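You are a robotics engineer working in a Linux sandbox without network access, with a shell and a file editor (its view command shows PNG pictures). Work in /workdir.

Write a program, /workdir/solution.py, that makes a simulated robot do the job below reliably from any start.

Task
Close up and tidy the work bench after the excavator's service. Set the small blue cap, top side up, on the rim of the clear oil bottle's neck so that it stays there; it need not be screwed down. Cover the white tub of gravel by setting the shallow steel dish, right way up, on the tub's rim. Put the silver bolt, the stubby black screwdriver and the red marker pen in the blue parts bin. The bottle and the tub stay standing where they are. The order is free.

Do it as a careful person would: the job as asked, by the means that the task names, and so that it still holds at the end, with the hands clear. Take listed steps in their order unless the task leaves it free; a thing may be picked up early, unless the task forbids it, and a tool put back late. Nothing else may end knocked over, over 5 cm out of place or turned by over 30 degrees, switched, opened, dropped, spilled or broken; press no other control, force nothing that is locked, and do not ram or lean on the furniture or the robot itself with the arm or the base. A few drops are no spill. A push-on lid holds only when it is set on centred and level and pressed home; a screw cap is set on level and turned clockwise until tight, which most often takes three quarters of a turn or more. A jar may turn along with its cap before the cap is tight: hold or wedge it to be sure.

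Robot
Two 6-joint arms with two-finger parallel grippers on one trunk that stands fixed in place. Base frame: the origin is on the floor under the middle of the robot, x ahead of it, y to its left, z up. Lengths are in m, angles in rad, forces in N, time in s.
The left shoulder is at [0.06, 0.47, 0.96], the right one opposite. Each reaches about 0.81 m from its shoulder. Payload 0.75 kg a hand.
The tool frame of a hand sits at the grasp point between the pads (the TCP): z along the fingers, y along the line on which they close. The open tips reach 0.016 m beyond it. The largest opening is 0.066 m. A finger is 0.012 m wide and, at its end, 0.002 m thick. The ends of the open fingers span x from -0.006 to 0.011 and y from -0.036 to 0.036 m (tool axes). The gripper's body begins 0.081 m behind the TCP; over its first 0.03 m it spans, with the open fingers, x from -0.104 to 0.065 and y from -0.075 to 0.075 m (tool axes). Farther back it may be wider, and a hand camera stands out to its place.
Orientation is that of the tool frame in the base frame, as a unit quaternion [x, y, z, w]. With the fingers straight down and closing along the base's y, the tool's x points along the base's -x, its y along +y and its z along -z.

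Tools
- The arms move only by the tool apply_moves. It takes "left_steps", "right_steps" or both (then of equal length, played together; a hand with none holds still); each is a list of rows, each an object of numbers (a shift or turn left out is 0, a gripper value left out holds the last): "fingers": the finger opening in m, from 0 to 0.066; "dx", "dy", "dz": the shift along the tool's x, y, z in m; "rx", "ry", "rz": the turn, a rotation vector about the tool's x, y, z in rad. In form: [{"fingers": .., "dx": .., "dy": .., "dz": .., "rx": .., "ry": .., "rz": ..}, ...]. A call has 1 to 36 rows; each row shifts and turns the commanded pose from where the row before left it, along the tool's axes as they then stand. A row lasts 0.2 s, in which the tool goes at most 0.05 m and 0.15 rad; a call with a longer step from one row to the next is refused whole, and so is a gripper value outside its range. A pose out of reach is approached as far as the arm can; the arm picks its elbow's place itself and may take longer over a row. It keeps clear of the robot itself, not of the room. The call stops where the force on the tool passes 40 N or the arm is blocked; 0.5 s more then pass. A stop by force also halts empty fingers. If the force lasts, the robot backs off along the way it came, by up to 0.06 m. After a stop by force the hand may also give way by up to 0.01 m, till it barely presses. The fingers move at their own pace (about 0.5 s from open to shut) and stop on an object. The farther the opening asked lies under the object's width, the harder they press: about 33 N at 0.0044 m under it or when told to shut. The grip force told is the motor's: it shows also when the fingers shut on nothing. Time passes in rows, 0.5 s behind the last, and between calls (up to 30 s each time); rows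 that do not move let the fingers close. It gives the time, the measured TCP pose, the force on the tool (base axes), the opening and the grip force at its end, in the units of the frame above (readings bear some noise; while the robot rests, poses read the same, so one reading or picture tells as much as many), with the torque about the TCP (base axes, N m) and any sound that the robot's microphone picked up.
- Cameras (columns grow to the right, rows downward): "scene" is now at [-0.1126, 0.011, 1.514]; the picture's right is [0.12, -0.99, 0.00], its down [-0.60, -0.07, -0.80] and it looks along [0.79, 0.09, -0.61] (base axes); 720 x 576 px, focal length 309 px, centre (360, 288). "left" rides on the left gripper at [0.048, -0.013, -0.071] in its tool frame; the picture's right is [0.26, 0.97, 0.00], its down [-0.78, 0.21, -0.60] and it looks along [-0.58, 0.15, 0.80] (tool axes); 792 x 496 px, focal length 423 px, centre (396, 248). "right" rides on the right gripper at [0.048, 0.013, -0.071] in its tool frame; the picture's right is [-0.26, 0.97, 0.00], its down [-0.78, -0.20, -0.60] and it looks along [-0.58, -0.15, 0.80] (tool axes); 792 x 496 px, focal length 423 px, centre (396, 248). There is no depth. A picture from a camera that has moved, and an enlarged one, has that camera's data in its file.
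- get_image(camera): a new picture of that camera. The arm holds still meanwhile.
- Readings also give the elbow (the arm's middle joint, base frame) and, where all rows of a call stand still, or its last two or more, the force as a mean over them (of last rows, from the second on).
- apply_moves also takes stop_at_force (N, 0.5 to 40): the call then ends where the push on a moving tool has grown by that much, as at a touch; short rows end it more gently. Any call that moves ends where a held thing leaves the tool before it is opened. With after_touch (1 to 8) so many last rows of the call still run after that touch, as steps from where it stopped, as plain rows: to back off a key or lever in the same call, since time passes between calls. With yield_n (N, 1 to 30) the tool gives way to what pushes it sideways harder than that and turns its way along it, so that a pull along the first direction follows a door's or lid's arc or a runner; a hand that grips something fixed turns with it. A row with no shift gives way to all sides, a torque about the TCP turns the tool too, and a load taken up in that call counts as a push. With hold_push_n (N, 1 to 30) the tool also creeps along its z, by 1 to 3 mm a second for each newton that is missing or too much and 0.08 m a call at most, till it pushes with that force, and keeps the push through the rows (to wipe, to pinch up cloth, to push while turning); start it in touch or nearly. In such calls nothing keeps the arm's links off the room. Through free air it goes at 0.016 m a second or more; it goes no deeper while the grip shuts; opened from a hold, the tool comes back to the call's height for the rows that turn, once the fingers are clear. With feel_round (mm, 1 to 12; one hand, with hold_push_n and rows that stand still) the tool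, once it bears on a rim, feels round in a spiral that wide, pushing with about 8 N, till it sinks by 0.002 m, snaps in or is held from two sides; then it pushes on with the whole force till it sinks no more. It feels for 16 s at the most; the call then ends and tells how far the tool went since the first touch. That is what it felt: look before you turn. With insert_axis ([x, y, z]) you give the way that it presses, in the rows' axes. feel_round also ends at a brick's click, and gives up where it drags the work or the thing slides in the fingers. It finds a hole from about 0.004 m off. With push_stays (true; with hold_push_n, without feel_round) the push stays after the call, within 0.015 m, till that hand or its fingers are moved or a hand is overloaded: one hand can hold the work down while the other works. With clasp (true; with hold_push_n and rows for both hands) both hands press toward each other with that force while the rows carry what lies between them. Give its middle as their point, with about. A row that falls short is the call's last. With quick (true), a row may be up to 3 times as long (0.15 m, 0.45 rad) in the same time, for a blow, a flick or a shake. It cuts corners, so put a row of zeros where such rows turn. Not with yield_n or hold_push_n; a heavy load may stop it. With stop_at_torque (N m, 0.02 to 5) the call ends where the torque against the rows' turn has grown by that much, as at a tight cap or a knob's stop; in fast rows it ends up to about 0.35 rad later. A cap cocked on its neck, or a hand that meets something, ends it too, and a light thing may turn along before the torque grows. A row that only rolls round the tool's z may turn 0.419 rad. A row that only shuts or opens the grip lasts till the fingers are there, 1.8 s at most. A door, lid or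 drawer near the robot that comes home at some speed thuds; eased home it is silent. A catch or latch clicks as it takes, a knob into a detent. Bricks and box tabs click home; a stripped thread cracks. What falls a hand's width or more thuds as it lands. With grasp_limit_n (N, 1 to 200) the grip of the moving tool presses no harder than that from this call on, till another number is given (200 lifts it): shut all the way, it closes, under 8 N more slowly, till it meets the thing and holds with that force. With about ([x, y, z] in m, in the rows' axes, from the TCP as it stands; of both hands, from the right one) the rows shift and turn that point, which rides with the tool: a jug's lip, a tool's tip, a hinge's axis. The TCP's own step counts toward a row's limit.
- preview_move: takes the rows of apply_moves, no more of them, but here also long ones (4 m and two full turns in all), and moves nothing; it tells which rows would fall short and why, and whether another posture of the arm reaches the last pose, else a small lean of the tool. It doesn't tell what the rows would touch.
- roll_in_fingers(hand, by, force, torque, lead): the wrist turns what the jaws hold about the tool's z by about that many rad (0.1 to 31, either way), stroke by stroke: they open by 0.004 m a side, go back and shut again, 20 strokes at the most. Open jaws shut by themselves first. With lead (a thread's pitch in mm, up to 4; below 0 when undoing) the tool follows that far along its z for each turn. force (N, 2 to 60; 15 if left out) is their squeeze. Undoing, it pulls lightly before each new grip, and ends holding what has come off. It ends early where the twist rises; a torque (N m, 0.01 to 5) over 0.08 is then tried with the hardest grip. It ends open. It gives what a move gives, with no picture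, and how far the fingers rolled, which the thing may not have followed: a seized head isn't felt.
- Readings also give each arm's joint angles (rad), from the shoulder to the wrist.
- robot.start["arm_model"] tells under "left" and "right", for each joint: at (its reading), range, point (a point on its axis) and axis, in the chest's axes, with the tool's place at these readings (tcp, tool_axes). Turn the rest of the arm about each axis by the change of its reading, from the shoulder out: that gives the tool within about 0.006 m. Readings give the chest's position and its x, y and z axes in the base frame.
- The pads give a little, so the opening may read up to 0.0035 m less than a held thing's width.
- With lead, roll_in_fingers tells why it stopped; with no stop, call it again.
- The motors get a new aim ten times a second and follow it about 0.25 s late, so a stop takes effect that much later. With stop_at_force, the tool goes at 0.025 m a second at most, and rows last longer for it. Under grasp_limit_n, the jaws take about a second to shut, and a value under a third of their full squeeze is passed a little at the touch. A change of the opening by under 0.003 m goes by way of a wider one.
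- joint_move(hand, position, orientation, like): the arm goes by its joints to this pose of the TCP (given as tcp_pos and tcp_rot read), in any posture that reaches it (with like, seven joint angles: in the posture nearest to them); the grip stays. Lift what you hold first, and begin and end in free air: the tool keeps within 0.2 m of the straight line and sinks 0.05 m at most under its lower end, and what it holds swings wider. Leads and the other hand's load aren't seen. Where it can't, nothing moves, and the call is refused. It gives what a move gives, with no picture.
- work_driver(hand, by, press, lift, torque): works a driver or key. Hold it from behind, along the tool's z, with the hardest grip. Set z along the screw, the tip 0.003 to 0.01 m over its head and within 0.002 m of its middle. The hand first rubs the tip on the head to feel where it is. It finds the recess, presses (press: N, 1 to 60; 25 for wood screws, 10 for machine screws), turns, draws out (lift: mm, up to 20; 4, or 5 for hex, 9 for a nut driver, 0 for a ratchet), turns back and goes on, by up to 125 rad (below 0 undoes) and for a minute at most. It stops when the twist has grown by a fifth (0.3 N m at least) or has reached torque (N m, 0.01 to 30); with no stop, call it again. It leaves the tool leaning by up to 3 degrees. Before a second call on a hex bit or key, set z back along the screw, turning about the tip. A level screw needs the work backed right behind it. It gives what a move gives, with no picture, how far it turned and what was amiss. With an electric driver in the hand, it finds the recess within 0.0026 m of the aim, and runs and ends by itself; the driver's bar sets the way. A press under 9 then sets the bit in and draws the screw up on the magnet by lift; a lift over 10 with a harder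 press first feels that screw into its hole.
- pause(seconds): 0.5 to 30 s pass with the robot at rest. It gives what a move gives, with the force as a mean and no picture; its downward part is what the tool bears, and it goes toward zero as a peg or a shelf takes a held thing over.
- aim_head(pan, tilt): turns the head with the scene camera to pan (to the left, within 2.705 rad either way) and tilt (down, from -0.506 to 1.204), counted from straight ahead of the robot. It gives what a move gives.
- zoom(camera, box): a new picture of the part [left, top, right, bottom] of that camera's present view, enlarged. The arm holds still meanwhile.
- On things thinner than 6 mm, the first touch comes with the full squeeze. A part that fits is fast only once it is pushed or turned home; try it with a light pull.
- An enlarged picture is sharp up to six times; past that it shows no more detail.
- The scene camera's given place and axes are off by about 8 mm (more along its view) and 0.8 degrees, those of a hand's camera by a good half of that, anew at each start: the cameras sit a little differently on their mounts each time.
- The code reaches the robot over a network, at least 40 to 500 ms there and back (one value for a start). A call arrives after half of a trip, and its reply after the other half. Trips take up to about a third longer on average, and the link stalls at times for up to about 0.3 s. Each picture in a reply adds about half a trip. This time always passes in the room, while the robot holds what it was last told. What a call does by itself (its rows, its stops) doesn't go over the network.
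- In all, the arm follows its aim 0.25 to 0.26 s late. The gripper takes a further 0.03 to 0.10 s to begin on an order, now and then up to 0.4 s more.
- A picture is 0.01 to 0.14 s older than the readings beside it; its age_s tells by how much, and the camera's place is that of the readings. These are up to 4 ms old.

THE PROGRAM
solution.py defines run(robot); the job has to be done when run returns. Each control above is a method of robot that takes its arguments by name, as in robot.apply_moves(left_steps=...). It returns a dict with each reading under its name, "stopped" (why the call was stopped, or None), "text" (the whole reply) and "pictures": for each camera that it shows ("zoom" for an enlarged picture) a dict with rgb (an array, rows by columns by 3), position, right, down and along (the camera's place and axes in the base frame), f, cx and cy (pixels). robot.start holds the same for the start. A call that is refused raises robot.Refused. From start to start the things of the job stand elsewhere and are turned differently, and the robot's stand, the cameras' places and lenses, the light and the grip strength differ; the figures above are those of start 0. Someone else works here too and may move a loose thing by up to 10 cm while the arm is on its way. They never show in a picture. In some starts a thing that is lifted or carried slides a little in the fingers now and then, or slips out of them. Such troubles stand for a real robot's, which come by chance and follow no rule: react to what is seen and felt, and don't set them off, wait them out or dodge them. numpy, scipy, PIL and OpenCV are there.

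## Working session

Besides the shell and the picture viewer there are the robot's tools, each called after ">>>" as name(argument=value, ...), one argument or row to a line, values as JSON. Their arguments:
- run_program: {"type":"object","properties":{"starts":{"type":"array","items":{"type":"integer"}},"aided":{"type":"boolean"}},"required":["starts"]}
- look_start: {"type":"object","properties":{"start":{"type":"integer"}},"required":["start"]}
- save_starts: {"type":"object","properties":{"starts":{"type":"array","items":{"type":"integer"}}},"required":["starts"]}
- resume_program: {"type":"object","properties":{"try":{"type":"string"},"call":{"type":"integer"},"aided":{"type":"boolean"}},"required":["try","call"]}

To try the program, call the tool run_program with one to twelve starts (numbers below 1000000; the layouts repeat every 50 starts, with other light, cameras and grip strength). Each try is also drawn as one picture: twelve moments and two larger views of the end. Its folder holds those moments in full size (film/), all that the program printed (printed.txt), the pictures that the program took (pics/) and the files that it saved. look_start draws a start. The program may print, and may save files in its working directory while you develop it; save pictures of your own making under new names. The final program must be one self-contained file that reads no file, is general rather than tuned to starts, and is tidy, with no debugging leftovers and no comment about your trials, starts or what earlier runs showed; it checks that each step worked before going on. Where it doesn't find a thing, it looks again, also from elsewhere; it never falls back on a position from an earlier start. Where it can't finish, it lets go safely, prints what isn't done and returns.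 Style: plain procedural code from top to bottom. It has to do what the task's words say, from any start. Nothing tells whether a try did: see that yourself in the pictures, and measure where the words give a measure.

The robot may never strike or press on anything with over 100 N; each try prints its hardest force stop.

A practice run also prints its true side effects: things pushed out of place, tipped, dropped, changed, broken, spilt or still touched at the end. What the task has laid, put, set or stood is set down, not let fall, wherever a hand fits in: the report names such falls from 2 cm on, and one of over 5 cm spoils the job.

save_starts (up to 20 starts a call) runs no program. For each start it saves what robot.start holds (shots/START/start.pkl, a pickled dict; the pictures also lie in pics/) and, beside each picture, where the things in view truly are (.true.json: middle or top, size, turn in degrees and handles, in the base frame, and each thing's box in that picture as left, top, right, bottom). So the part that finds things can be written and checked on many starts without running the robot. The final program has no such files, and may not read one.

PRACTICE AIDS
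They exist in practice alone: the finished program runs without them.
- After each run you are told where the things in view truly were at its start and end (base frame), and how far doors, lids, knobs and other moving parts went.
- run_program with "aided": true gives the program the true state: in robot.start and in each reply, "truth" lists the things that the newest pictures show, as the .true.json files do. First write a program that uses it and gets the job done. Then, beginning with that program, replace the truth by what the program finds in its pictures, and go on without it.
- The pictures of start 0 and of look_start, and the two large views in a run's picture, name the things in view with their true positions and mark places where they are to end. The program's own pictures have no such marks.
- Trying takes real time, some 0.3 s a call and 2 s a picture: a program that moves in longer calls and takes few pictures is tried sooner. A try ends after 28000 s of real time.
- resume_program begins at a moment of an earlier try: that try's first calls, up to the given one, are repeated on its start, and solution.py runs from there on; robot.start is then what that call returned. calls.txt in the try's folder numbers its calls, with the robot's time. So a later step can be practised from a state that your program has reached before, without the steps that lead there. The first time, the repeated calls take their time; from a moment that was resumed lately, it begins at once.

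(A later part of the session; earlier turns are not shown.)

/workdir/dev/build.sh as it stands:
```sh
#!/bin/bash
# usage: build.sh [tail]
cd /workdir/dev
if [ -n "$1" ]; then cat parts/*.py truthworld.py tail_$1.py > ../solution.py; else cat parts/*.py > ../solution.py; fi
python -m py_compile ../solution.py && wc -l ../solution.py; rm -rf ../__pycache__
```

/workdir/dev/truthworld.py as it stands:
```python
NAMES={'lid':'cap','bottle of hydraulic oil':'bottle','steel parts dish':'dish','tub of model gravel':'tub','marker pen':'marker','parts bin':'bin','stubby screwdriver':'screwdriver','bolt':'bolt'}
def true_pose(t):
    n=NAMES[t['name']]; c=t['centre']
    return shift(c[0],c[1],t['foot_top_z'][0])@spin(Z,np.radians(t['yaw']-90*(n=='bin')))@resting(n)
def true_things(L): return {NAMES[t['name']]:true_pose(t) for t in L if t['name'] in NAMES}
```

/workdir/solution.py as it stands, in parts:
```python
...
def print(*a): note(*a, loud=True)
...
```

```bash
cd /workdir/dev; ./build.sh; cp -r parts /tmp/parts_v10; cd ..; python - <<'E'
import ast,re,collections
src=open('solution.py').read()
t=ast.parse(src)
names=[]
for n in t.body:
    if isinstance(n,(ast.FunctionDef,ast.ClassDef)): names.append(n.name)
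    elif isinstance(n,ast.Assign):
        for g in n.targets:
            for x in ast.walk(g):
                if isinstance(x,ast.Name): names.append(x.id)
    elif isinstance(n,(ast.Import,ast.ImportFrom)):
        for a in n.names: names.append(a.asname or a.name)
used=collections.Counter(x.id for x in ast.walk(t) if isinstance(x,ast.Name) and isinstance(x.ctx,ast.Load))
print('unused top',[n for n in names if not used[n]])
print('dups',[n for n,c in collections.Counter(names).items() if c>1])
for f in ast.walk(t):
    if isinstance(f,ast.FunctionDef):
        st={x.id for x in ast.walk(f) if isinstance(x,ast.Name) and isinstance(x.ctx,ast.Store)}|{a.arg for a in f.args.args}
        ld={x.id for x in ast.walk(f) if isinstance(x,ast.Name) and isinstance(x.ctx,ast.Load)}
        u=[s for s in st-ld if s!='_']
        if u: print(f.name,u)
print(max(len(l) for l in src.splitlines()))
E
python -m pyflakes solution.py 2>&1 | head; grep -n -i -E "truth|open\(|start [0-9]|trial|debug|earlier|practice" solution.py; sed -n 1,420p solution.py
```

```text
1620 ../solution.py
unused top ['run']
dups []
120
python3.13: No module named pyflakes
1167:        trial = values + random.uniform(0.2, 0.9, (crowd, 1)) * (leader - values + a - b)
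1168:        trial = np.where(random.random(values.shape) < 0.85, np.clip(trial, -1, 1), values)
1169:        trial_costs = cost_of(terms_of(trial))
1170:        better = trial_costs < costs
1171:        values[better], costs[better] = trial[better], trial_costs[better]
"""Close up and tidy the work bench: cap on the bottle, dish on the tub, small things in the bin.

Poses are 4 x 4 matrices in the base frame; most helpers also take whole arrays of them.
"""
from itertools import product
from types import SimpleNamespace

import cv2
import numpy as np
from scipy import ndimage
from scipy.optimize import least_squares
from scipy.spatial import ConvexHull
from scipy.spatial.transform import Rotation

X, Y, Z = 0, 1, 2
HANDS = ("left", "right")
BENCH = 0.9
BENCH_SPAN = ((0.15, 0.85), (-0.75, 0.75))


class Setback(Exception):
    """A step did not go as planned; the text says how."""


# ---------------------------------------------------------------- geometry

def shift(x=0.0, y=0.0, z=0.0):
    offset = np.stack(np.broadcast_arrays(x, y, z), -1)
    pose = np.tile(np.eye(4), offset.shape[:-1] + (1, 1))
    pose[..., :3, 3] = offset
    return pose


def spin(axis, angle):
    i, j = (axis + 1) % 3, (axis + 2) % 3
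    pose = np.tile(np.eye(4), np.shape(angle) + (1, 1))
    pose[..., i, i] = pose[..., j, j] = np.cos(angle)
    pose[..., j, i] = np.sin(angle)
    pose[..., i, j] = -np.sin(angle)
    return pose


def make_pose(position, rotation):
    pose = shift(*np.moveaxis(np.asarray(position, float), -1, 0))
    pose[..., :3, :3] = rotation.as_matrix()
    return pose


def nudge(step):
    """The pose that shifts by step[:3] and turns by the rotation vector step[3:]."""
    step = np.asarray(step, float)
    return make_pose(step[..., :3], Rotation.from_rotvec(step[..., 3:]))


def step_between(start, end):
    """The inverse of nudge: what leads from one pose to the other, in the first one's axes."""
    change = np.linalg.inv(start) @ end
    return np.concatenate([change[..., :3, 3], Rotation.from_matrix(change[..., :3, :3]).as_rotvec()], -1)


def carried(pose, points):
    return points @ np.swapaxes(pose[..., :3, :3], -1, -2) + pose[..., None, :3, 3]


def length(vectors):
    return np.sqrt(np.sum(np.square(vectors), -1))


def lattice(*axes):
    return np.stack(np.meshgrid(*axes, indexing="ij"), -1)


def project(view, points):
    local = (points - view.pose[:3, 3]) @ view.pose[:3, :3]
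    return view.centre + view.f * local[..., :2] / np.maximum(local[..., 2:], 1e-4)


def sight(view, pixels):
    """The directions of pixels in the camera's own axes."""
    slope = (pixels - view.centre) / view.f
    return np.concatenate([slope, np.ones_like(slope[..., :1])], -1)


def meet_level(camera, directions, height):
    """Where lines of sight from a camera pose meet the level plane at this height."""
    origin = camera[..., None, :3, 3]
    along = carried(camera, directions) - origin
    return origin + along * (height - origin[..., 2:]) / np.minimum(along[..., 2:], -1e-3)


def sample(image, pixels):
    """An image's values at a list or a table of pixels; zero outside it."""
    pixels = np.clip(pixels, -9, 9999).astype(np.float32)
    if pixels.ndim == 2:
        return ndimage.map_coordinates(image, pixels.T[::-1], order=1)
    return cv2.remap(image, pixels[..., 0], pixels[..., 1], cv2.INTER_LINEAR)


def in_frame(view, pixels, margin=2):
    size = np.array(view.rgb.shape[1::-1])
    return np.all((pixels > margin) & (pixels < size - 1 - margin), -1)


# ---------------------------------------------------------------- the arms

SHOULDER = {"left": (0.06, 0.47, 0.96), "right": (0.06, -0.47, 0.96)}
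UPPER_ARM, FOREARM, WRIST_TO_TCP = 0.30585, 0.300, 0.1997
JOINT_LOW = np.array([-1.6, -1.2, 0.0, -2.0, 0.3, -2.92])
JOINT_HIGH = np.array([1.6, 1.36, 2.6, 2.0, 2.1, 2.92])
LEAST_BEND, STRETCHED = 0.32, 0.9
DOWN = spin(Y, np.pi)
FULL_GAP = 0.066
JOINT_SAG = np.array([0, 0.01, 0.005, 0, 0, 0])


def arm_frames(hand, joints):
    """The poses of the elbow, the wrist and the tool."""
    waist, shoulder, elbow, twist, bend, roll = np.moveaxis(joints, -1, 0)
    upper = shift(*SHOULDER[hand]) @ spin(Z, waist) @ spin(Y, shoulder) @ shift(z=UPPER_ARM)
    fore = upper @ spin(Y, elbow) @ shift(z=FOREARM)
    return upper, fore, fore @ spin(Z, twist) @ spin(Y, bend) @ spin(Z, roll) @ shift(z=WRIST_TO_TCP)


def wrist_offset(hand, tool):
    return tool[..., :3, 3] - WRIST_TO_TCP * tool[..., :3, Z] - SHOULDER[hand]


def arm_joints(hand, tool, least_bend=0.0):
    """The joint angles, elbow up, that bring the tool to this pose or as near as they can."""
    wrist = wrist_offset(hand, tool)
    cosine = (length(wrist) ** 2 - UPPER_ARM ** 2 - FOREARM ** 2) / (2 * UPPER_ARM * FOREARM)
    elbow = np.arccos(np.clip(cosine, -1, np.cos(least_bend)))
    shoulder = (np.arctan2(length(wrist[..., :2]), wrist[..., Z])
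                - np.arctan2(FOREARM * np.sin(elbow), UPPER_ARM + FOREARM * np.cos(elbow)))
    waist = np.arctan2(wrist[..., Y], wrist[..., X])
    rest = spin(Y, -shoulder - elbow) @ spin(Z, -waist) @ tool
    return np.stack([waist, shoulder, elbow, np.arctan2(rest[..., 1, 2], rest[..., 0, 2]),
                     np.arccos(np.clip(rest[..., 2, 2], -1, 1)),
                     np.arctan2(rest[..., 2, 1], -rest[..., 2, 0])], -1)


def true_tool(arm, joints):
    """Where the tool really is at these joint readings, by the arm's calibrated errors."""
    return shift(*arm.error[6:9]) @ arm_frames(arm.hand, joints + arm.error[:6])[2]


def joints_for(arm, tool):
    """The joint readings at which the tool really is at this pose. The elbow is never stretched out."""
    return arm_joints(arm.hand, shift(*-arm.error[6:9]) @ tool, LEAST_BEND) - arm.error[:6]


def tool_now(arm):
    return true_tool(arm, arm.joints)


def read_tool(reply, hand):
    return make_pose(reply[hand + "_tcp_pos"], Rotation.from_quat(reply[hand + "_tcp_rot"]))


def new_arm(hand, start):
    tool = read_tool(start, hand)
    joints = arm_joints(hand, tool)
    return SimpleNamespace(hand=hand, joints=joints, command=joints, reading=tool,
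                           reading_error=np.zeros(6), reading_checks=0.3 * np.eye(6, 7),
                           gap=start[hand + "_finger_gap"], error=np.zeros(15), sightings=[],
                           mount=np.linalg.inv(tool) @ new_view(start["pictures"][hand]).pose,
                           bench=None, load=None, load_pose=None)


def play(world, arm, rows):
    """Send rows to one arm and take in the readings."""
    try:
        reply = world.robot.apply_moves(**{arm.hand + "_steps": rows})
    except world.robot.Refused as refusal:
        raise Setback(f"a move of the {arm.hand} arm was refused: {refusal}") from refusal
    arm.reading = read_tool(reply, arm.hand)
    arm.joints = arm_joints(arm.hand, shift(*arm.reading_error[:3]) @ arm.reading @ shift(*arm.reading_error[3:]))
    arm.gap = reply[arm.hand + "_finger_gap"]
    if reply["stopped"]:
        arm.command = arm.joints
        raise Setback(f"the {arm.hand} arm was stopped: {reply['stopped']}")


def slack(joints):
    """How far friction lets each joint trail its command; at the shoulder this grows with the reach."""
    reach = UPPER_ARM * np.sin(joints[1]) + FOREARM * np.sin(joints[1] + joints[2])
    return np.array([2, 2 + 34 * reach, 6, 2, 2, 2]) / 1000


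def rows_along(hand, commands, speed):
    """Evenly paced rows for apply_moves that lead through these joint commands."""
    tools = arm_frames(hand, commands)[2]
    steps = step_between(tools[:-1], tools[1:])
    sizes = [length(steps[:, :3]), 0.35 * length(steps[:, 3:]), 0.3 * length(np.diff(commands, axis=0))]
    travel = np.r_[0, np.cumsum(np.max(sizes, 0) + 1e-9)]
    count = int(travel[-1] / (0.2 * speed)) + 1
    shares = np.ones(count) if count < 4 else np.r_[0.3, 0.7, np.ones(count - 2), 0.7, 0.3]
    marks = np.r_[0, np.cumsum(shares)] * travel[-1] / count
    tools = arm_frames(hand, np.stack([np.interp(marks, travel, column) for column in commands.T], -1))[2]
    return [dict(zip(("dx", "dy", "dz", "rx", "ry", "rz"), step))
            for step in step_between(tools[:-1], tools[1:]).tolist()]


def drive(world, arm, path, speed):
    """Move through these joint readings, leading each joint by its slack in its way of turning."""
    commands, heading = [arm.command], np.zeros(6)
    turned_at = farthest = arm.joints
    for joints in path:
        turning = (np.abs(joints - farthest) > 0.001) & (np.sign(joints - farthest) != heading)
        heading = np.where(turning, np.sign(joints - farthest), heading)
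        turned_at = np.where(turning, farthest, turned_at)
        farthest = np.where((joints - farthest) * heading > 0, joints, farthest)
        commands.append(np.where(heading == 0, arm.command, joints - JOINT_SAG + heading * slack(joints)))
    rows = rows_along(arm.hand, np.array(commands), speed)
    for first in range(0, len(rows), 36):
        play(world, arm, rows[first:first + 36])
    # Moves are relative, so the command that the robot really holds is inferred from the readings.
    lead, limit = commands[-1] + JOINT_SAG - arm.joints, slack(arm.joints)
    sliding = (arm.joints - turned_at) * heading > 0.003
    lead = np.where(sliding, 0.25 * lead + 0.75 * heading * limit, np.clip(lead, -limit, limit))
    arm.command = arm.joints - JOINT_SAG + lead


def follow(world, arm, path, speed, restarts=5):
    """Drive along a path. While a stretched arm lifts, friction alone can read as a force; then it goes on."""
    path = np.array(path)
    try:
        drive(world, arm, path, speed)
    except Setback as setback:
        reached = length(path - arm.joints).argmin()
        shoulder = path[max(reached - 2, 0):reached + 3, 1]
        if not (restarts and "force" in str(setback) and shoulder[-1] < shoulder[0] and arm.joints[2] < STRETCHED):
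            raise
        follow(world, arm, path[reached:], speed, restarts - 1)


def straight(arm, start, end):
    """The joint readings along a straight line between two tool poses."""
    step = step_between(start, end)
    count = int(max(length(step[:3]) / 0.006, length(step[3:]) / 0.04)) + 1
    return joints_for(arm, start @ nudge(np.linspace(0, 1, count + 1)[1:, None] * step))


def move_straight(world, arm, tool, speed=0.05):
    follow(world, arm, straight(arm, tool_now(arm), tool), speed)


def settle(world, arm, tool, within):
    """Bring the tool to a pose close by and correct it until the readings agree, but never force it."""
    corrected = 0.0
    for moves in range(6):
        miss = step_between(tool_now(arm), tool)
        if corrected > 0.008 or (length(miss[:3]) < within * (1 + moves / 8) and length(miss[3:]) < 0.03):
            return
        corrected += length(miss[:3]) * (moves > 0)
        move_straight(world, arm, tool)


def set_fingers(world, arm, gap):
    play(world, arm, [{"fingers": float(gap)}])


# ---------------------------------------------------------------- cameras and calibration
# The given places of the cameras and the arms' readings are off by up to centimetres. The cloudy
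# pattern of the bench top is matched between the scene camera and the hand cameras, and those
# errors are solved for.

MAP_STEP = 0.0015
MAP_GRID = lattice(np.arange(0.15, 0.95, MAP_STEP), np.arange(-0.85, 0.85, MAP_STEP), BENCH)[:, :, 0]
PATCH = 12
MATCHES_KEPT = 48
SCENE_SPREAD = np.repeat([0.008, 0.014], 3)
# An arm's errors: six joint offsets, the shift of its base, the shift and turn of its camera.
ARM_SPREAD = np.r_[0.012, 0.006, 0.006, np.repeat([0.035, 0.005], 3), 0.003, 0.003, 0.008, np.full(3, 0.006)]


def new_view(picture):
    axes = np.array([picture["right"], picture["down"], picture["along"]], float).T
    return SimpleNamespace(rgb=picture["rgb"], f=picture["f"], arm=None, bench=None,
                           centre=np.array([picture["cx"], picture["cy"]]) - 0.5,
                           pose=make_pose(picture["position"], Rotation.from_matrix(axes)))


def scene_camera(world):
    return world.scene_given @ nudge(world.scene_error)


def hand_camera(arm, joints):
    return true_tool(arm, joints) @ arm.mount @ nudge(arm.error[9:])


def shows_bench(view, points):
    near = length(points - view.pose[:3, 3]) < 3.5 * (view.pose[2, 3] - BENCH)
    return near & in_frame(view, project(view, points))


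def bench_pattern(view, grid):
    """The fine pattern of the bare bench top at the grid's points, and where the view shows it."""
    bare = shows_bench(view, grid)
    blur = max(0.4 * view.f * MAP_STEP / np.median(length(grid[bare] - view.pose[:3, 3])), 0.3)
    colour = np.log(sample(cv2.GaussianBlur(view.rgb.astype(np.float32), (0, 0), blur), project(view, grid)) + 5)
    light = colour.mean(-1)
    slope = np.hypot(*np.gradient(cv2.GaussianBlur(light, (0, 0), 1.0)))
    bare &= (light > np.log(50)) & (light < np.log(250)) & (slope < 0.02)
    bare &= np.abs(colour[..., 2] - colour[..., 0] - 0.1) < 0.35
    bare = cv2.erode(bare.astype(np.float32), np.ones((5, 5)))

    def local_mean(values, size):
        return cv2.GaussianBlur(values * bare, (0, 0), size) / (cv2.GaussianBlur(bare, (0, 0), size) + 1e-6)

    pattern = (local_mean(light, 0.8) - local_mean(light, 3)) * bare
    return pattern / (np.sqrt(local_mean(pattern ** 2, 5)) + 1e-3), bare


def peak_offset(before, peak, after):
    return 0.5 * (before - after) / np.minimum(before - 2 * peak + after, -1e-9)


def mapped_to_bench(world, points):
    """The map is drawn by the scene camera's given pose; this is where its points really lie."""
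    return meet_level(scene_camera(world), carried(np.linalg.inv(world.scene_given), points), BENCH)


def match_bench(world, view, reach):
    """Lines of sight of a hand view, each with the point of the bench map that it shows."""
    shown = np.argwhere(shows_bench(view, mapped_to_bench(world, MAP_GRID[::8, ::8]))) * 8
    if len(shown) < 60:
        return None
    low, high = shown.min(0), shown.max(0)
    grid = mapped_to_bench(world, MAP_GRID[low[0]:high[0] + 1, low[1]:high[1] + 1])
    pattern, bare = bench_pattern(view, grid)
    bench_map = np.pad(world.bench_map, reach)[low[0]:, low[1]:]
    stride = int(np.clip(np.sqrt(bare.sum() / 350), 5, 20))
    cover = cv2.blur(bare, (2 * PATCH, 2 * PATCH))[PATCH:-PATCH:stride, PATCH:-PATCH:stride]
    cells, found = [], []
    for i, j in np.argwhere(cover > 0.65) * stride:
        patch = pattern[i:i + 2 * PATCH, j:j + 2 * PATCH]
        area = bench_map[i:i + 2 * (PATCH + reach), j:j + 2 * (PATCH + reach)]
        match = cv2.matchTemplate(area, patch, cv2.TM_CCORR) / (np.sum(patch ** 2) + 1e-6)
        a, b = np.unravel_index(match.argmax(), match.shape)
        if match[a, b] > 0.3 and 0 < min(a, b) and max(a, b) < 2 * reach:
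            cells.append((i + PATCH, j + PATCH))
            found.append((i + PATCH - reach + a + peak_offset(*match[a - 1:a + 2, b]),
                          j + PATCH - reach + b + peak_offset(*match[a, b - 1:b + 2])))
    if len(cells) < 20:
        return None
    cells, found = np.array(cells), np.array(found)
    agree = np.flatnonzero(cv2.findHomography(cells.astype(float), found, cv2.RANSAC, 1.5, maxIters=5000)[1])
    if len(agree) < max(20, (0.5 if reach < PATCH else 0.12) * len(cells)):
        return None
    kept = agree[np.linspace(0, len(agree) - 1, MATCHES_KEPT).astype(int)]
    return SimpleNamespace(joints=view.joints, weight=min(np.sqrt(len(agree)) * stride / 140, 1),
                           directions=sight(view, project(view, grid[tuple(cells[kept].T)])),
                           points=MAP_GRID[low[0], low[1], :2] + found[kept] * MAP_STEP)


def calibrate(world, arms, with_scene=False):
    """Fit the errors of these arms, and maybe of the scene camera, to all bench matches so far."""
    data = [{key: np.array([vars(seen)[key] for seen in arm.sightings])
             for key in ("joints", "directions", "points", "weight")} for arm in arms]
    spread = np.concatenate([ARM_SPREAD] * len(arms) + [SCENE_SPREAD] * with_scene)

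    def misfit(scaled):
        errors = scaled * spread
        if with_scene:
            world.scene_error = errors[-6:]
        parts = [scaled]
        for index, (arm, seen) in enumerate(zip(arms, data)):
            arm.error = errors[15 * index:15 * index + 15]
            points = meet_level(hand_camera(arm, seen["joints"]), seen["directions"], BENCH)
            mapped = meet_level(world.scene_given, carried(np.linalg.inv(scene_camera(world)), points), BENCH)
            miss = (mapped[..., :2] - seen["points"]) / 0.001
            tamed = miss / (1 + length(miss)[..., None] ** 2) ** 0.25
            parts.append((tamed * seen["weight"][:, None, None]).ravel())
        return np.concatenate(parts)

    start = np.concatenate([arm.error for arm in arms] + [world.scene_error] * with_scene)
    misfit(least_squares(misfit, start / spread, ftol=1e-4, max_nfev=25).x)


def register(world, view, reach):
    """Match a hand view to the bench map and refine its arm's calibration by it."""
    view.pose = hand_camera(view.arm, view.joints)
    seen = match_bench(world, view, reach)
    if seen is not None:
        view.arm.sightings = [old for old in view.arm.sightings if old.joints is not view.joints] + [seen]
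        calibrate(world, [view.arm])
        view.pose = hand_camera(view.arm, view.joints)


def bench_colour(view, usual=None):
    """The logarithm of the bench top's colour in this view. A camera's tint stays, its exposure varies."""
    points = MAP_GRID[100:400:4, 150:-150:4]
    colours = np.log(sample(view.rgb, project(view, points))[shows_bench(view, points)] + 8.0)
    if usual is None:
        return np.median(colours[(np.ptp(colours, axis=1) < 0.45) & (colours.mean(1) > 4.2)], 0)
    excess = colours - usual
    excess = excess[(np.ptp(excess, axis=1) < 0.07) & (excess.mean(1) > -0.5)]
    return usual + (np.median(excess) if len(excess) > 100 else 0)


def arm_states(world):
    return {hand: (arm.joints, arm.gap) for hand, arm in world.arms.items()}


def check_reading(arm, tool):
    """Fit the offsets, one in base axes and one in tool axes, by which readings differ from the pictures' data."""
    check = np.c_[np.eye(3), arm.reading[:3, :3], tool[:3, 3] - arm.reading[:3, 3]]
    arm.reading_checks = np.vstack([arm.reading_checks, check])
    arm.reading_error = np.linalg.lstsq(arm.reading_checks[:, :6], arm.reading_checks[:, 6], rcond=None)[0]


def hand_view(world, arm):
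    view = new_view(world.robot.get_image(camera=arm.hand)["pictures"][arm.hand])
    tool = view.pose @ np.linalg.inv(arm.mount)
    check_reading(arm, tool)
    view.joints = arm.joints = arm_joints(arm.hand, tool)
    view.arm, view.postures, view.pose = arm, arm_states(world), hand_camera(arm, view.joints)
    return view
```

```bash
cd /workdir; sed -n 420,850p solution.py
```

```text
def scene_view(world, box):
    view = new_view(world.robot.zoom(camera="scene", box=[float(side) for side in box])["pictures"]["zoom"])
    if world.scene_given is None:
        world.scene_given = view.pose
    view.postures, view.pose = arm_states(world), scene_camera(world)
    return view


def scene_close_up(world, points):
    """The scene camera's picture, enlarged as far as it still shows all these points."""
    whole = new_view(world.robot.start["pictures"]["scene"])
    whole.pose, size = scene_camera(world), np.array(whole.rgb.shape[1::-1])
    pixels = project(whole, points)
    half = size / 2 * np.clip(np.max(np.ptp(pixels, axis=0) / size), 1 / 6, 1)
    middle = np.clip((pixels.min(0) + pixels.max(0)) / 2, half, size - half)
    return scene_view(world, np.r_[middle - half, middle + half])


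def bench_view(world):
    """The whole bench from the scene camera, put together from six enlarged pictures."""
    rows, columns = world.robot.start["pictures"]["scene"]["rgb"].shape[:2]
    width, height = columns / 3, rows / 3
    tiles = [[scene_view(world, (i * width, (j + 0.5) * height, (i + 1) * width, (j + 1.5) * height))
              for i in range(3)] for j in range(2)]
    view = tiles[0][0]
    view.rgb = np.vstack([np.hstack([tile.rgb for tile in row]) for row in tiles])
    return view


# ---------------------------------------------------------------- shapes and clearances
# A thing's frame has z up. It lies in the middle of the underside, or for the three long things
# in the middle of the axis, with x along it.

CAP_RADIUS, CAP_HEIGHT, CAP_HOLLOW = 0.017, 0.016, 0.01
DISH_RADIUS, DISH_HEIGHT, DISH_FOOT, DISH_FLARE = 0.0747, 0.042, 0.01, 0.35
TUB_RADIUS, TUB_HEIGHT = 0.05825, 0.085
BOTTLE_HEIGHT = 0.188
BIN_HALF, BIN_HEIGHT, BIN_FRONT, BIN_FLOOR = np.array([0.117, 0.075]), 0.125, 0.064, 0.005
# Upright prisms: middle along x, half length, half width, corner radius, top.
PRISMS = {"cap": [(0, CAP_RADIUS, CAP_RADIUS, CAP_RADIUS, CAP_HEIGHT)],
          "dish": [(0, DISH_RADIUS, DISH_RADIUS, DISH_RADIUS, DISH_HEIGHT)],
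          "tub": [(0, TUB_RADIUS, TUB_RADIUS, TUB_RADIUS, TUB_HEIGHT)],
          "bottle": [(0, 0.034, 0.034, 0.034, 0.16), (0, 0.017, 0.017, 0.017, BOTTLE_HEIGHT)],
          "bin": [(0, *BIN_HALF, 0.003, BIN_HEIGHT)],
          "marker": [(0, 0.0675, 0.009, 0.003, 0.009)],
          "screwdriver": [(0.02, 0.0275, 0.004, 0.003, 0.003), (-0.0215, 0.0265, 0.018, 0.008, 0.017)],
          "bolt": [(0, 0.029, 0.007, 0.003, 0.008)]}
GOALS = {"marker": "bin", "screwdriver": "bin", "bolt": "bin", "dish": "tub", "cap": "bottle"}
SEAT_HEIGHT = {"tub": TUB_HEIGHT - DISH_FOOT, "bottle": BOTTLE_HEIGHT - CAP_HOLLOW}
# How far a cover may lie aside of its seat, above it and tilted.
SEAT_TOLERANCE = {"cap": (0.005, 0.006, 0.14), "dish": (0.009, 0.006, 0.09)}
ROUND = ("cap", "dish", "tub", "bottle")
# How the long things lie on a level surface.
RESTING = {"marker": shift(z=0.009),
           "screwdriver": shift(z=0.013) @ spin(Y, 0.11),
           "bolt": shift(z=0.0073) @ spin(Y, 0.065)}
# A bolt that has fallen may also stand on its head.
ON_HEAD = shift(z=0.029) @ spin(Y, -np.pi / 2)


def ring(radius, height, count=24):
    return spin(Z, np.linspace(0, 2 * np.pi, count, endpoint=False))[:, :3, X] * radius + [0, 0, height]


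def rod(*sections):
    """Points round an axis along x, from pairs of place and radius."""
    places, radii = np.transpose(sections)
    between = np.union1d(places, np.arange(places[0], places[-1] - 0.007, 0.014))
    return np.vstack([ring(np.interp(place, places, radii), place, 8)[:, ::-1] for place in between])


def block(low, high, step=0.02):
    axes = [np.linspace(a, b, int(np.ceil((b - a) / step - 0.4)) + 1) for a, b in zip(low, high)]
    return lattice(*axes).reshape(-1, 3)


HULLS = {"cap": np.vstack([ring(CAP_RADIUS, 0, 8), ring(CAP_RADIUS, CAP_HEIGHT, 8)]),
         "dish": np.vstack([ring(0.045, 0, 12), ring(0.065, DISH_FOOT), ring(DISH_RADIUS, DISH_HEIGHT)]),
         "tub": np.vstack([ring(0.05, 0), ring(TUB_RADIUS, TUB_HEIGHT)]),
         "bottle": np.vstack([ring(0.033, 0), ring(0.033, 0.13), ring(0.014, BOTTLE_HEIGHT)]),
         "bin": block((*-BIN_HALF, 0), (*BIN_HALF, BIN_HEIGHT), 0.1),
         "marker": rod((-0.0675, 0.0085), (0.0675, 0.009)),
         "screwdriver": rod((-0.0475, 0.012), (-0.04, 0.017), (-0.02, 0.017), (0.004, 0.014), (0.0475, 0.003)),
         "bolt": rod((-0.029, 0.009), (-0.022, 0.009), (0.029, 0.005))}
BIN_WALLS = [block((x, y, 0), (x + 0.077, y, BIN_HEIGHT), 0.1)
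             for x in (-0.116, -0.039, 0.039) for y in (-0.073, 0.073)]
BIN_WALLS += [block((x, -0.073, 0), (x, 0.073, top), 0.1) for x, top in ((-0.115, BIN_HEIGHT), (0.112, BIN_FRONT))]
PAD_MIDDLE, TIP = 0.0025, 0.016
FINGER = np.array([(x, y, z) for z in (TIP, 0.003, -0.012, -0.027, -0.042, -0.058)
                   for x in (np.interp(z, (-0.05, TIP), (-0.029, -0.004)), np.interp(z, (-0.05, TIP), (0.033, 0.009)))
                   for y in (0, np.interp(z, (-0.04, TIP), (0.027, 0.003)))])
FINGER_ROOT = np.array([(-0.015, 0.05, -0.05), (0.012, 0.05, -0.052)])
HAND_PARTS = [block((-0.03, -0.075, -0.1), (0.03, 0.075, -0.073)),
              block((0.043, -0.03, -0.095), (0.065, 0.03, -0.068)),
              block((-0.104, -0.024, -0.141), (-0.052, 0.024, -0.1)),
              block((-0.028, -0.028, -0.22), (0.028, 0.028, -0.125), 0.045)]
LINK = np.vstack([ring(0.04, height, 4) for height in np.linspace(0.06 - FOREARM, 0, 6)])


def hand_points(gap):
    finger = FINGER + [0, gap / 2, 0]
    return np.vstack([finger, finger * [1, -1, 1], *HAND_PARTS])


def resting(name):
    return RESTING.get(name, np.eye(4))


def on_head(name, pose):
    return name == "bolt" and pose[2, X] > 0.95


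def over_bin(world, poses):
    if "bin" not in world.things:
        return np.zeros(poses.shape[:-2], bool)
    local = carried(np.linalg.inv(world.things["bin"]), poses[..., None, :3, 3])[..., 0, :2]
    return np.all(np.abs(local) < BIN_HALF - 0.005, -1)


def edge_distance(beside, above):
    return np.sqrt(np.maximum(beside, 0) ** 2 + np.maximum(above, 0) ** 2) + np.minimum(np.maximum(beside, above), 0)


def clearance(world, points, ignore, over):
    """The least distance of each row of points from the things; below zero inside one of them.

    The bin counts as solid, except for the rows that are over it: for those, all round it is wall."""
    points = np.moveaxis(points, -1, 0).astype(np.float32)
    low, high = points.min(1).T, points.max(1).T
    least = np.full(points.shape[1], 0.05)
    for name, pose in world.things.items():
        hull = carried(pose, HULLS[name])
        near = np.all((low < hull.max(0) + 0.05) & (high > hull.min(0) - 0.05), 1)
        if name in ignore or not near.any():
            continue
        back = np.linalg.inv(pose).astype(np.float32)
        x, y, z = np.tensordot(back[:3, :3], points[..., near], 1) + back[:3, 3, None, None]
        for middle, half_length, half_width, radius, top in np.float32(PRISMS[name]):
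            beside = edge_distance(np.abs(x - middle) - half_length + radius, np.abs(y) - half_width + radius) - radius
            if name == "bin":
                inward = np.minimum(half_length - 0.005 + x, half_width - 0.005 - np.abs(y))
                beside = np.where(over[:, None], inward - 0.02 * np.maximum(top - z, 0), beside)
                front = edge_distance(half_length - 0.012 - x, z - BIN_FRONT - 0.003)
                least = np.minimum(least, np.where(over, front.min(1), least))
            least = np.minimum(least, edge_distance(beside, z - top).min(1))
    return least


def strains(world, arm, tools, gap, load=None, load_poses=None, ignore=(), room=0.02):
    """How hard each tool pose is in several respects: 0 is at ease, 1 is the limit."""
    joints = joints_for(arm, tools)
    reach = length(wrist_offset(arm.hand, shift(*-arm.error[6:9]) @ tools))
    points = np.concatenate([carried(tools, hand_points(gap)), carried(arm_frames(arm.hand, joints)[1], LINK)], 1)
    ignore, over = (load, *ignore), over_bin(world, tools)
    terms = [np.interp(reach, (0.54, 0.584, 0.593, 0.598, 1.6), (0, 1, 1.03, 1.3, 40)),
             1 - np.minimum(joints - JOINT_LOW, JOINT_HIGH - joints).min(-1) / 0.15,
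             1 - (clearance(world, points, ignore, over) - 0.003) / room,
             1 - (points[:, 2 * len(FINGER):, Z].min(-1) - BENCH - 0.025) / 0.03]
    if load:
        terms.append(1 - clearance(world, carried(tools @ load_poses, HULLS[load]), ignore, over) / (0.6 * room))
    return np.maximum(np.stack(terms, -1), 0)


def cost_of(terms):
    return np.sum(np.minimum(terms, 1) ** 2 + 40 * np.maximum(terms - 1, 0), -1)


# ---------------------------------------------------------------- finding things in pictures
# A thing is known by its outline and by spots of colour, given here in millimetres. A guessed pose
# is scored by how well both fit a picture; parts that are hidden count neither for nor against it.

# The maps made of a picture: two of the edges, by twice their angle, and one for each colour.
EDGE_COS, EDGE_SIN, BLUE, OTHER, RED, AMBER, WHITE, DARK, GLINT, BLACK, PLAIN = range(11)
UNDECIDED = 0.3
PASS_MARK = {"bin": 0.27, "tub": 0.17, "dish": 0.25, "bottle": 0.15, "cap": 0.38,
             "marker": 0.35, "screwdriver": 0.17, "bolt": 0.2}


def hoop(height, radius, faces=(90, -90), count=20):
    """A round edge: points, tangents and the normals of its two faces, tilted up by these degrees."""
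    outward = ring(1, 0, count)
    normals = [outward * np.cos(tilt) + [0, 0, np.sin(tilt)] for tilt in np.radians(faces)]
    return np.stack([ring(radius / 1000, height / 1000, count), np.cross([0, 0, 1], outward), *normals], 1)


def crease(start, end, faces=((0, 0, 1), (0, 0, -1)), count=5):
    """A straight edge, in the same form as a hoop."""
    points = np.linspace(start, end, 2 * count + 1)[1::2] / 1000
    along = np.subtract(end, start) / length(np.subtract(end, start))
    return np.stack(np.broadcast_arrays(points, along, *np.array(faces)), 1)


def looks(grain, edges, flanks, spots, lying=False):
    """Flanks are (height, radius, height, radius, count). Spots are (colour, x, y, z, way toward the camera)."""
    sides = [(*point, (r1 - r0) / (h1 - h0)) for h0, r0, h1, r1, count in flanks
             for point in np.linspace((h0, r0), (h1, r1), count) / 1000]
    return SimpleNamespace(edges=np.vstack(edges).astype(np.float32), sides=np.float32(sides).reshape(-1, 3),
                           colours=np.array(spots)[:, 0].astype(int), spots=np.float32(spots)[:, 1:] / 1000,
                           grain=grain / 1000, frame=spin(Y, np.pi / 2 * lying))


def bin_looks(a=115.5, b=72.5, a0=112.5, b0=70.5, top=125):
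    down = (0, 0, -1)
    edges = [crease((-a, -b, top), (-a, b, top), count=9), crease((111, -60, 63.5), (111, 60, 63.5), count=9)]
    for side in (1, -1):
        edges += [crease((-a, side * b, top), (a, side * b, top), count=12),
                  crease((-a0, side * b0, 0), (a0, side * b0, 0), (down, (0, side, 0)), 8),
                  crease((side * a0, -b0, 0), (side * a0, b0, 0), (down, (side, 0, 0)))]
        edges += [crease((end * a0, side * b0, 0), (end * a, side * b, top), ((end, 0, 0), (0, side, 0)))
                  for end in (1, -1)]
    spots = [(BLUE, x, y, z, 0) for x in (-100, 0, 100) for y, z in ((-68, 110), (68, 110), (-60, 15), (60, 15))]
    return looks(8, edges, [], [(BLUE, 0, 0, 40, 0), (BLUE, -110, 0, 110, 0)] + spots)


TOP, BOTTOM, BAND = (0, 90), (0, -90), (0, 0)
LOOKS = {
    "bin": bin_looks(),
    "tub": looks(5, [hoop(85, 58.4, count=40), hoop(0, 49.7, BOTTOM, 24)], [(10, 51.3, 75, 57, 5)],
                 [(WHITE, 0, 0, *spot) for spot in ((70, 0), (25, 52), (55, 55), (80, -50))]),
    "dish": looks(5, [hoop(41.5, 74.9, count=48), hoop(14, 62.3, (155, 155), 28), hoop(10.5, 63, (-20, -20), 32)], [],
                  [(WHITE, 0, 0, *spot) for spot in ((30, 0), (14, -40), (30, -68), (42, 50))]
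                  + [(WHITE, *point, 0) for point in ring(55, 40, 4)]),
    "bottle": looks(3, [hoop(172.5, 17, TOP, 24), hoop(170.9, 17, BOTTOM, 24), hoop(188, 14, count=6),
                        hoop(5, 33, BOTTOM, 12)],
                    [(15, 32.7, 110, 32.7, 6), (140, 28, 160, 18, 2)],
                    [(AMBER, 0, 0, *spot) for spot in ((100, 0), (90, -15), (12, 32))]
                    + [(BLUE, 0, 0, 171, 16), (BLUE, 0, 0, 171, 15)]),
    "cap": looks(3, [hoop(15.7, 16.6, TOP, 28), hoop(0, 16.5, BOTTOM, 28)], [(4, 17.2, 12, 17.2, 2)],
                 [(BLUE, 0, 0, 16, 0), (BLUE, 0, 0, 6, 16)] + [(BLUE, *point, 0) for point in ring(11, 16, 4)]
                 + [(OTHER, *point, 0) for point in ring(32, 8, 4)]),
    "marker": looks(4, [hoop(-67.5, 7.8, BOTTOM, 10), hoop(-59.7, 8.5, BAND, 10), hoop(18.8, 8.7, BAND, 10),
                        hoop(67.7, 7, TOP, 10)], [(-56, 8.5, 14, 8.5, 9), (26, 8.8, 62, 9.2, 5)],
                    [(WHITE, 0, 0, place, 8.5) for place in (0, -25, -50, 12)]
                    + [(RED, 0, 0, place, 8.5) for place in (-64, 26, 44, 60)], lying=True),
    "screwdriver": looks(3, [hoop(-43.2, 15, BAND, 14), hoop(3.1, 12.9, TOP, 14), hoop(32.4, 1.5, BAND, 4)],
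                         [(-40, 17.6, -22, 17.5, 5), (-17, 16.5, -8, 14.2, 3), (9, 1.7, 30, 1.7, 4),
                          (36, 2.2, 43, 1.6, 2)],
                         [(DARK, 0, 0, place, 13) for place in (-4, -15, -26, -37)]
                         + [(GLINT, 0, 0, 19, 0), (GLINT, 0, 0, 28, 0), (BLACK, 0, 0, 39, 0)], lying=True),
    "bolt": looks(2.5, [hoop(-28.3, 8.4, BOTTOM, 12), hoop(-21.8, 8.4, TOP, 12), hoop(29.1, 4, TOP, 8)],
                  [(-16, 3.3, 25, 3.3, 9)],
                  [(GLINT, 0, 0, place, 0) for place in (0, -14, 12, 23)]
                  + [(PLAIN, 6, y, place, 0) for y, place in ((-17, 5), (17, 5), (0, 48), (0, -50))], lying=True)}
BOLT_ON_HEAD = looks(2.5, [hoop(-29, 9, BOTTOM, 12), hoop(-22.6, 8.4, TOP, 16), hoop(29, 4.5, TOP, 12)],
                     [(-10, 4.6, 22, 4.6, 4)],
                     [(GLINT, 0, 0, 29, 0), (GLINT, 0, 0, -22.6, 6.5), (BLACK, 0, 0, -27, 9.5)]
                     + [(PLAIN, *point, 0) for point in ring(16, 29, 3)], lying=True)


def looks_in(name, pose):
    return BOLT_ON_HEAD if on_head(name, pose) else LOOKS[name]


def ramp(values, low, high):
    return np.clip((values - low) / (high - low), 0, 1)


def screen(world, view, name):
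    """For each pixel, how far away the nearest arm part or other thing is."""
    solids = [carried(pose, solid) for other, pose in world.things.items() if other != name
              for solid in (BIN_WALLS if other == "bin" else [HULLS[other]])]
    for hand, (joints, gap) in view.postures.items():
        arm = world.arms[hand]
        tool = true_tool(arm, joints)
        finger = np.vstack([FINGER, FINGER_ROOT]) + [0, gap / 2, 0]
        solids += [carried(tool, finger), carried(tool, finger * [1, -1, 1])]
        if arm is not view.arm:
            solids += [carried(tool, part) for part in HAND_PARTS]
            solids += [carried(frame, LINK) for frame in arm_frames(hand, joints + arm.error[:6])[:2]]
    depth = np.full(view.rgb.shape[:2], 9, np.float32)
    for points in sorted(solids, key=lambda points: -length(points.mean(0) - view.pose[:3, 3])):
        ahead = points[(points - view.pose[:3, 3]) @ view.pose[:3, Z] > 0.004]
        if len(ahead) > 2:
            corners = np.clip(project(view, ahead), -9999, 9999).round().astype(np.int32)
            cv2.fillConvexPoly(depth, cv2.convexHull(corners), float(length(points.mean(0) - view.pose[:3, 3])))
    return cv2.copyMakeBorder(cv2.erode(depth, np.ones((3, 3)))[1:-1, 1:-1], 1, 1, 1, 1, cv2.BORDER_CONSTANT, value=0)


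def window(world, view, name, points, grain):
    """The part of a view round these points at about a grain to the pixel, with maps of edges and colours."""
    distance = length(points - view.pose[:3, 3])
    ahead = (points - view.pose[:3, 3]) @ view.pose[:3, Z] > 0.3 * distance
    if not ahead.any():
        return None
    scale = min(np.median(distance[ahead]) / (view.f * grain), 1.0)
    pixels = project(view, points[ahead])
    low, high = np.clip([pixels.min(0) - 9 / scale, pixels.max(0) + 9 / scale], 0, view.rgb.shape[1::-1]).astype(int)
    if np.min(high - low) * scale < 16:
        return None
    if view.bench is None:
        view.bench = bench_colour(view, view.arm.bench if view.arm else world.bench)
    part = SimpleNamespace(**vars(view))
    cut = view.rgb[low[1]:high[1], low[0]:high[0]]
    part.rgb = cv2.resize(cut, None, fx=scale, fy=scale, interpolation=cv2.INTER_AREA)
    part.f, part.centre = view.f * scale, (view.centre - low + 0.5) * scale - 0.5
    part.depth = screen(world, part, name)
    colour = np.log(cv2.GaussianBlur(part.rgb.astype(np.float32), (0, 0), 0.6) + 8) - np.float32(view.bench)
    across, down = cv2.Sobel(colour, -1, 1, 0) / 8, cv2.Sobel(colour, -1, 0, 1) / 8
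    xx, yy, xy = (cv2.transform(term, np.ones((1, 3)) / 3) for term in (across * across, down * down, across * down))
    energy = xx + yy
    norm = np.sqrt((energy + 1e-7) * (cv2.dilate(energy, np.ones((5, 5))) + 0.025 ** 2))
    red, green, blue = cv2.split(colour)
    light, warmth = (red + green + blue) / 3, red - blue
    relief = light - cv2.GaussianBlur(light, (0, 0), max(4, 0.003 / grain))
    neutral = 1 - ramp(np.abs(warmth - 0.05), 0.17, 0.3)
    part.maps = {EDGE_COS: (xx - yy) / norm,
                 EDGE_SIN: 2 * xy / norm,
                 BLUE: ramp(-warmth, 0.08, 0.3),
                 OTHER: 1 - ramp(-warmth, 0.08, 0.3),
                 RED: ramp(red - np.maximum(green, blue), 0.2, 0.45),
                 AMBER: ramp(warmth, 0.12, 0.25) * (1 - ramp(red - green, 0.3, 0.45)),
                 WHITE: neutral * np.maximum(ramp(warmth, 0, 0.08) * ramp(light, -0.45, -0.2), ramp(light, 0.15, 0.35)),
                 DARK: neutral * ramp(warmth, 0, 0.08) * ramp(-light, 0.05, 0.25),
                 GLINT: neutral * ramp(relief, 0.03, 0.17),
                 BLACK: ramp(-relief, 0.08, 0.3),
                 PLAIN: 1 - ramp(np.sqrt(energy), 0.03, 0.08)}
    return part


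def evidence(name, view, poses, edges=True):
    """How well each pose fits a window by colour and by outline (above 0 is in favour), and the share in sight."""
    model = looks_in(name, poses[0])
    local = (np.linalg.inv(view.pose) @ poses @ model.frame).astype(np.float32)
    eye = -np.einsum("nij,ni->nj", local[:, :3, :3], local[:, :3, 3])
    away = np.maximum(length(eye[:, :2]), 1e-3)[:, None, None]
    toward = eye[:, None] * np.float32([1, 1, 0]) / away

    def lookup(points):
        seen = carried(local, points)
        pixels = np.float32(view.centre) + np.float32(view.f) * seen[..., :2] / np.maximum(seen[..., 2:], 1e-3)
        return seen, pixels, sample(view.depth, pixels) > length(seen)

    _, pixels, visible = lookup(model.spots[:, :3] + toward * model.spots[:, 3:])
    fit = np.zeros(visible.shape)
    for colour in set(model.colours):
        fit[:, model.colours == colour] = sample(view.maps[colour], pixels[:, model.colours == colour])
    colour_score = np.mean((fit - 0.5) * visible, 1)
    if not edges:
        return colour_score, visible.mean(1), None
    points, tangents = (np.broadcast_to(model.edges[:, k], (len(poses), len(model.edges), 3)) for k in (0, 1))
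    facing = np.maximum(*(eye @ model.edges[:, k].T - np.sum(model.edges[:, 0] * model.edges[:, k], 1)
                          for k in (2, 3))) > 0
    height, radius, slope = model.sides.T[..., None]
    lean = np.clip((radius + slope * (eye[:, None, 2:] - height)) / away, -1, 1)
    upward = np.float32([0, 0, 1])
    for side in (1, -1):
        outward = lean * toward + side * np.sqrt(1 - lean ** 2) * np.cross(upward, toward)
        points = np.concatenate([points, outward * radius + upward * height], 1)
        tangents = np.concatenate([tangents, outward * slope + upward], 1)
        facing = np.concatenate([facing, np.abs(lean[..., 0]) < 1], 1)
    seen, pixels, visible = lookup(points)
    tangents = tangents @ np.swapaxes(local[:, :3, :3], 1, 2)
    u, v = (tangents[..., k] * seen[..., Z] - tangents[..., Z] * seen[..., k] for k in (X, Y))
    fit = sample(view.maps[EDGE_COS], pixels) * (v * v - u * u) - sample(view.maps[EDGE_SIN], pixels) * 2 * u * v
    fit /= u * u + v * v + 1e-12
    share = (visible & facing) / np.maximum(facing.sum(1, keepdims=True), 1)
    return colour_score, share.sum(1), np.sum((np.maximum(fit, 0) - UNDECIDED) * share, 1)


def widened(points, margin):
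    return (points[:, None] + margin * np.vstack([np.eye(3), -np.eye(3)[:2]])).reshape(-1, 3)


def windows(world, views, name, pose, margin, grain):
    points = widened(carried(pose, HULLS[name]), margin)
    return [part for part in (window(world, view, name, points, grain) for view in views) if part]


def score(name, parts, poses, colour_weight=0.5):
    total = np.zeros(len(poses))
    for part in parts:
        colour, _, outline = evidence(name, part, poses)
        total += outline + colour_weight * colour
    return total


def refine(world, name, views, pose, spread, grains=(0.003, 0.0015, 0.0008), pivot=np.eye(4)):
    """The best pose near this one; spread is how far it may be off, in the axes of the pivot."""
    spread = np.array(spread, float)
    step, width = np.zeros(6), spread.copy()
    back = np.linalg.inv(pivot)
    for grain in grains:
        parts = windows(world, views, name, pose @ pivot @ nudge(step) @ back, 0.005 + 3 * width[:3].max(), grain)
        for _ in range(3):
            steps = step + width * world.random.normal(size=(160, 6)) * (np.arange(160) > 0)[:, None]
            fit = score(name, parts, pose @ pivot @ nudge(steps) @ back, colour_weight=0.1)
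            fit -= 0.004 * np.sum((steps / (spread + 1e-9)) ** 2, 1)
            best = steps[np.argsort(-fit)[:12]]
            step, width = best[:4].mean(0), 0.7 * best.std(0) + 0.3 * width
    return pose @ pivot @ nudge(step) @ back


def merit(world, name, views, pose):
    """By how much a pose fits better than it has to, and how many whole views of the thing that rests on."""
    total = share = 0.0
    for part in windows(world, views, name, pose, 0.02, LOOKS[name].grain / 3):
        colour, seen, outline = evidence(name, part, pose[None])
        total, share = total + outline[0] + 0.5 * colour[0], share + seen[0]
    return total - PASS_MARK[name] * share, share


def level_spread(name, pose, spread):
    turns = name not in ROUND and not on_head(name, pose)
    return spread * np.array([1, 1, 0, 0, 0, turns / HULLS[name][:, X].max()])


def slide(world, name, views, pose, spread):
    """Refine the pose of a thing that lies or stands still: it can only shift sideways and turn."""
    grain, stance = LOOKS[name].grain, ON_HEAD if on_head(name, pose) else resting(name)
    grains = [max(spread, grain / 2), max(spread / 2, grain / 3), grain / 4]
    return refine(world, name, views, pose, level_spread(name, pose, spread), grains, np.linalg.inv(stance))


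def support(world, places):
    """The height of what a small thing would lie on at these places."""
    return BENCH + BIN_FLOOR * over_bin(world, shift(*places.T))


def laid_down(world, name, poses):
    """How a thing will lie once it is let go from each of these poses."""
    places = shift(*poses[:, :2, 3].T, support(world, poses[:, :3, 3]))
    return places @ spin(Z, np.arctan2(poses[:, 1, X], poses[:, 0, X])) @ resting(name)


def room_to_lie(world, name, poses):
    return clearance(world, carried(poses, HULLS[name]), (name, "bin"), None)


def distinct(poses, spacing, count):
```

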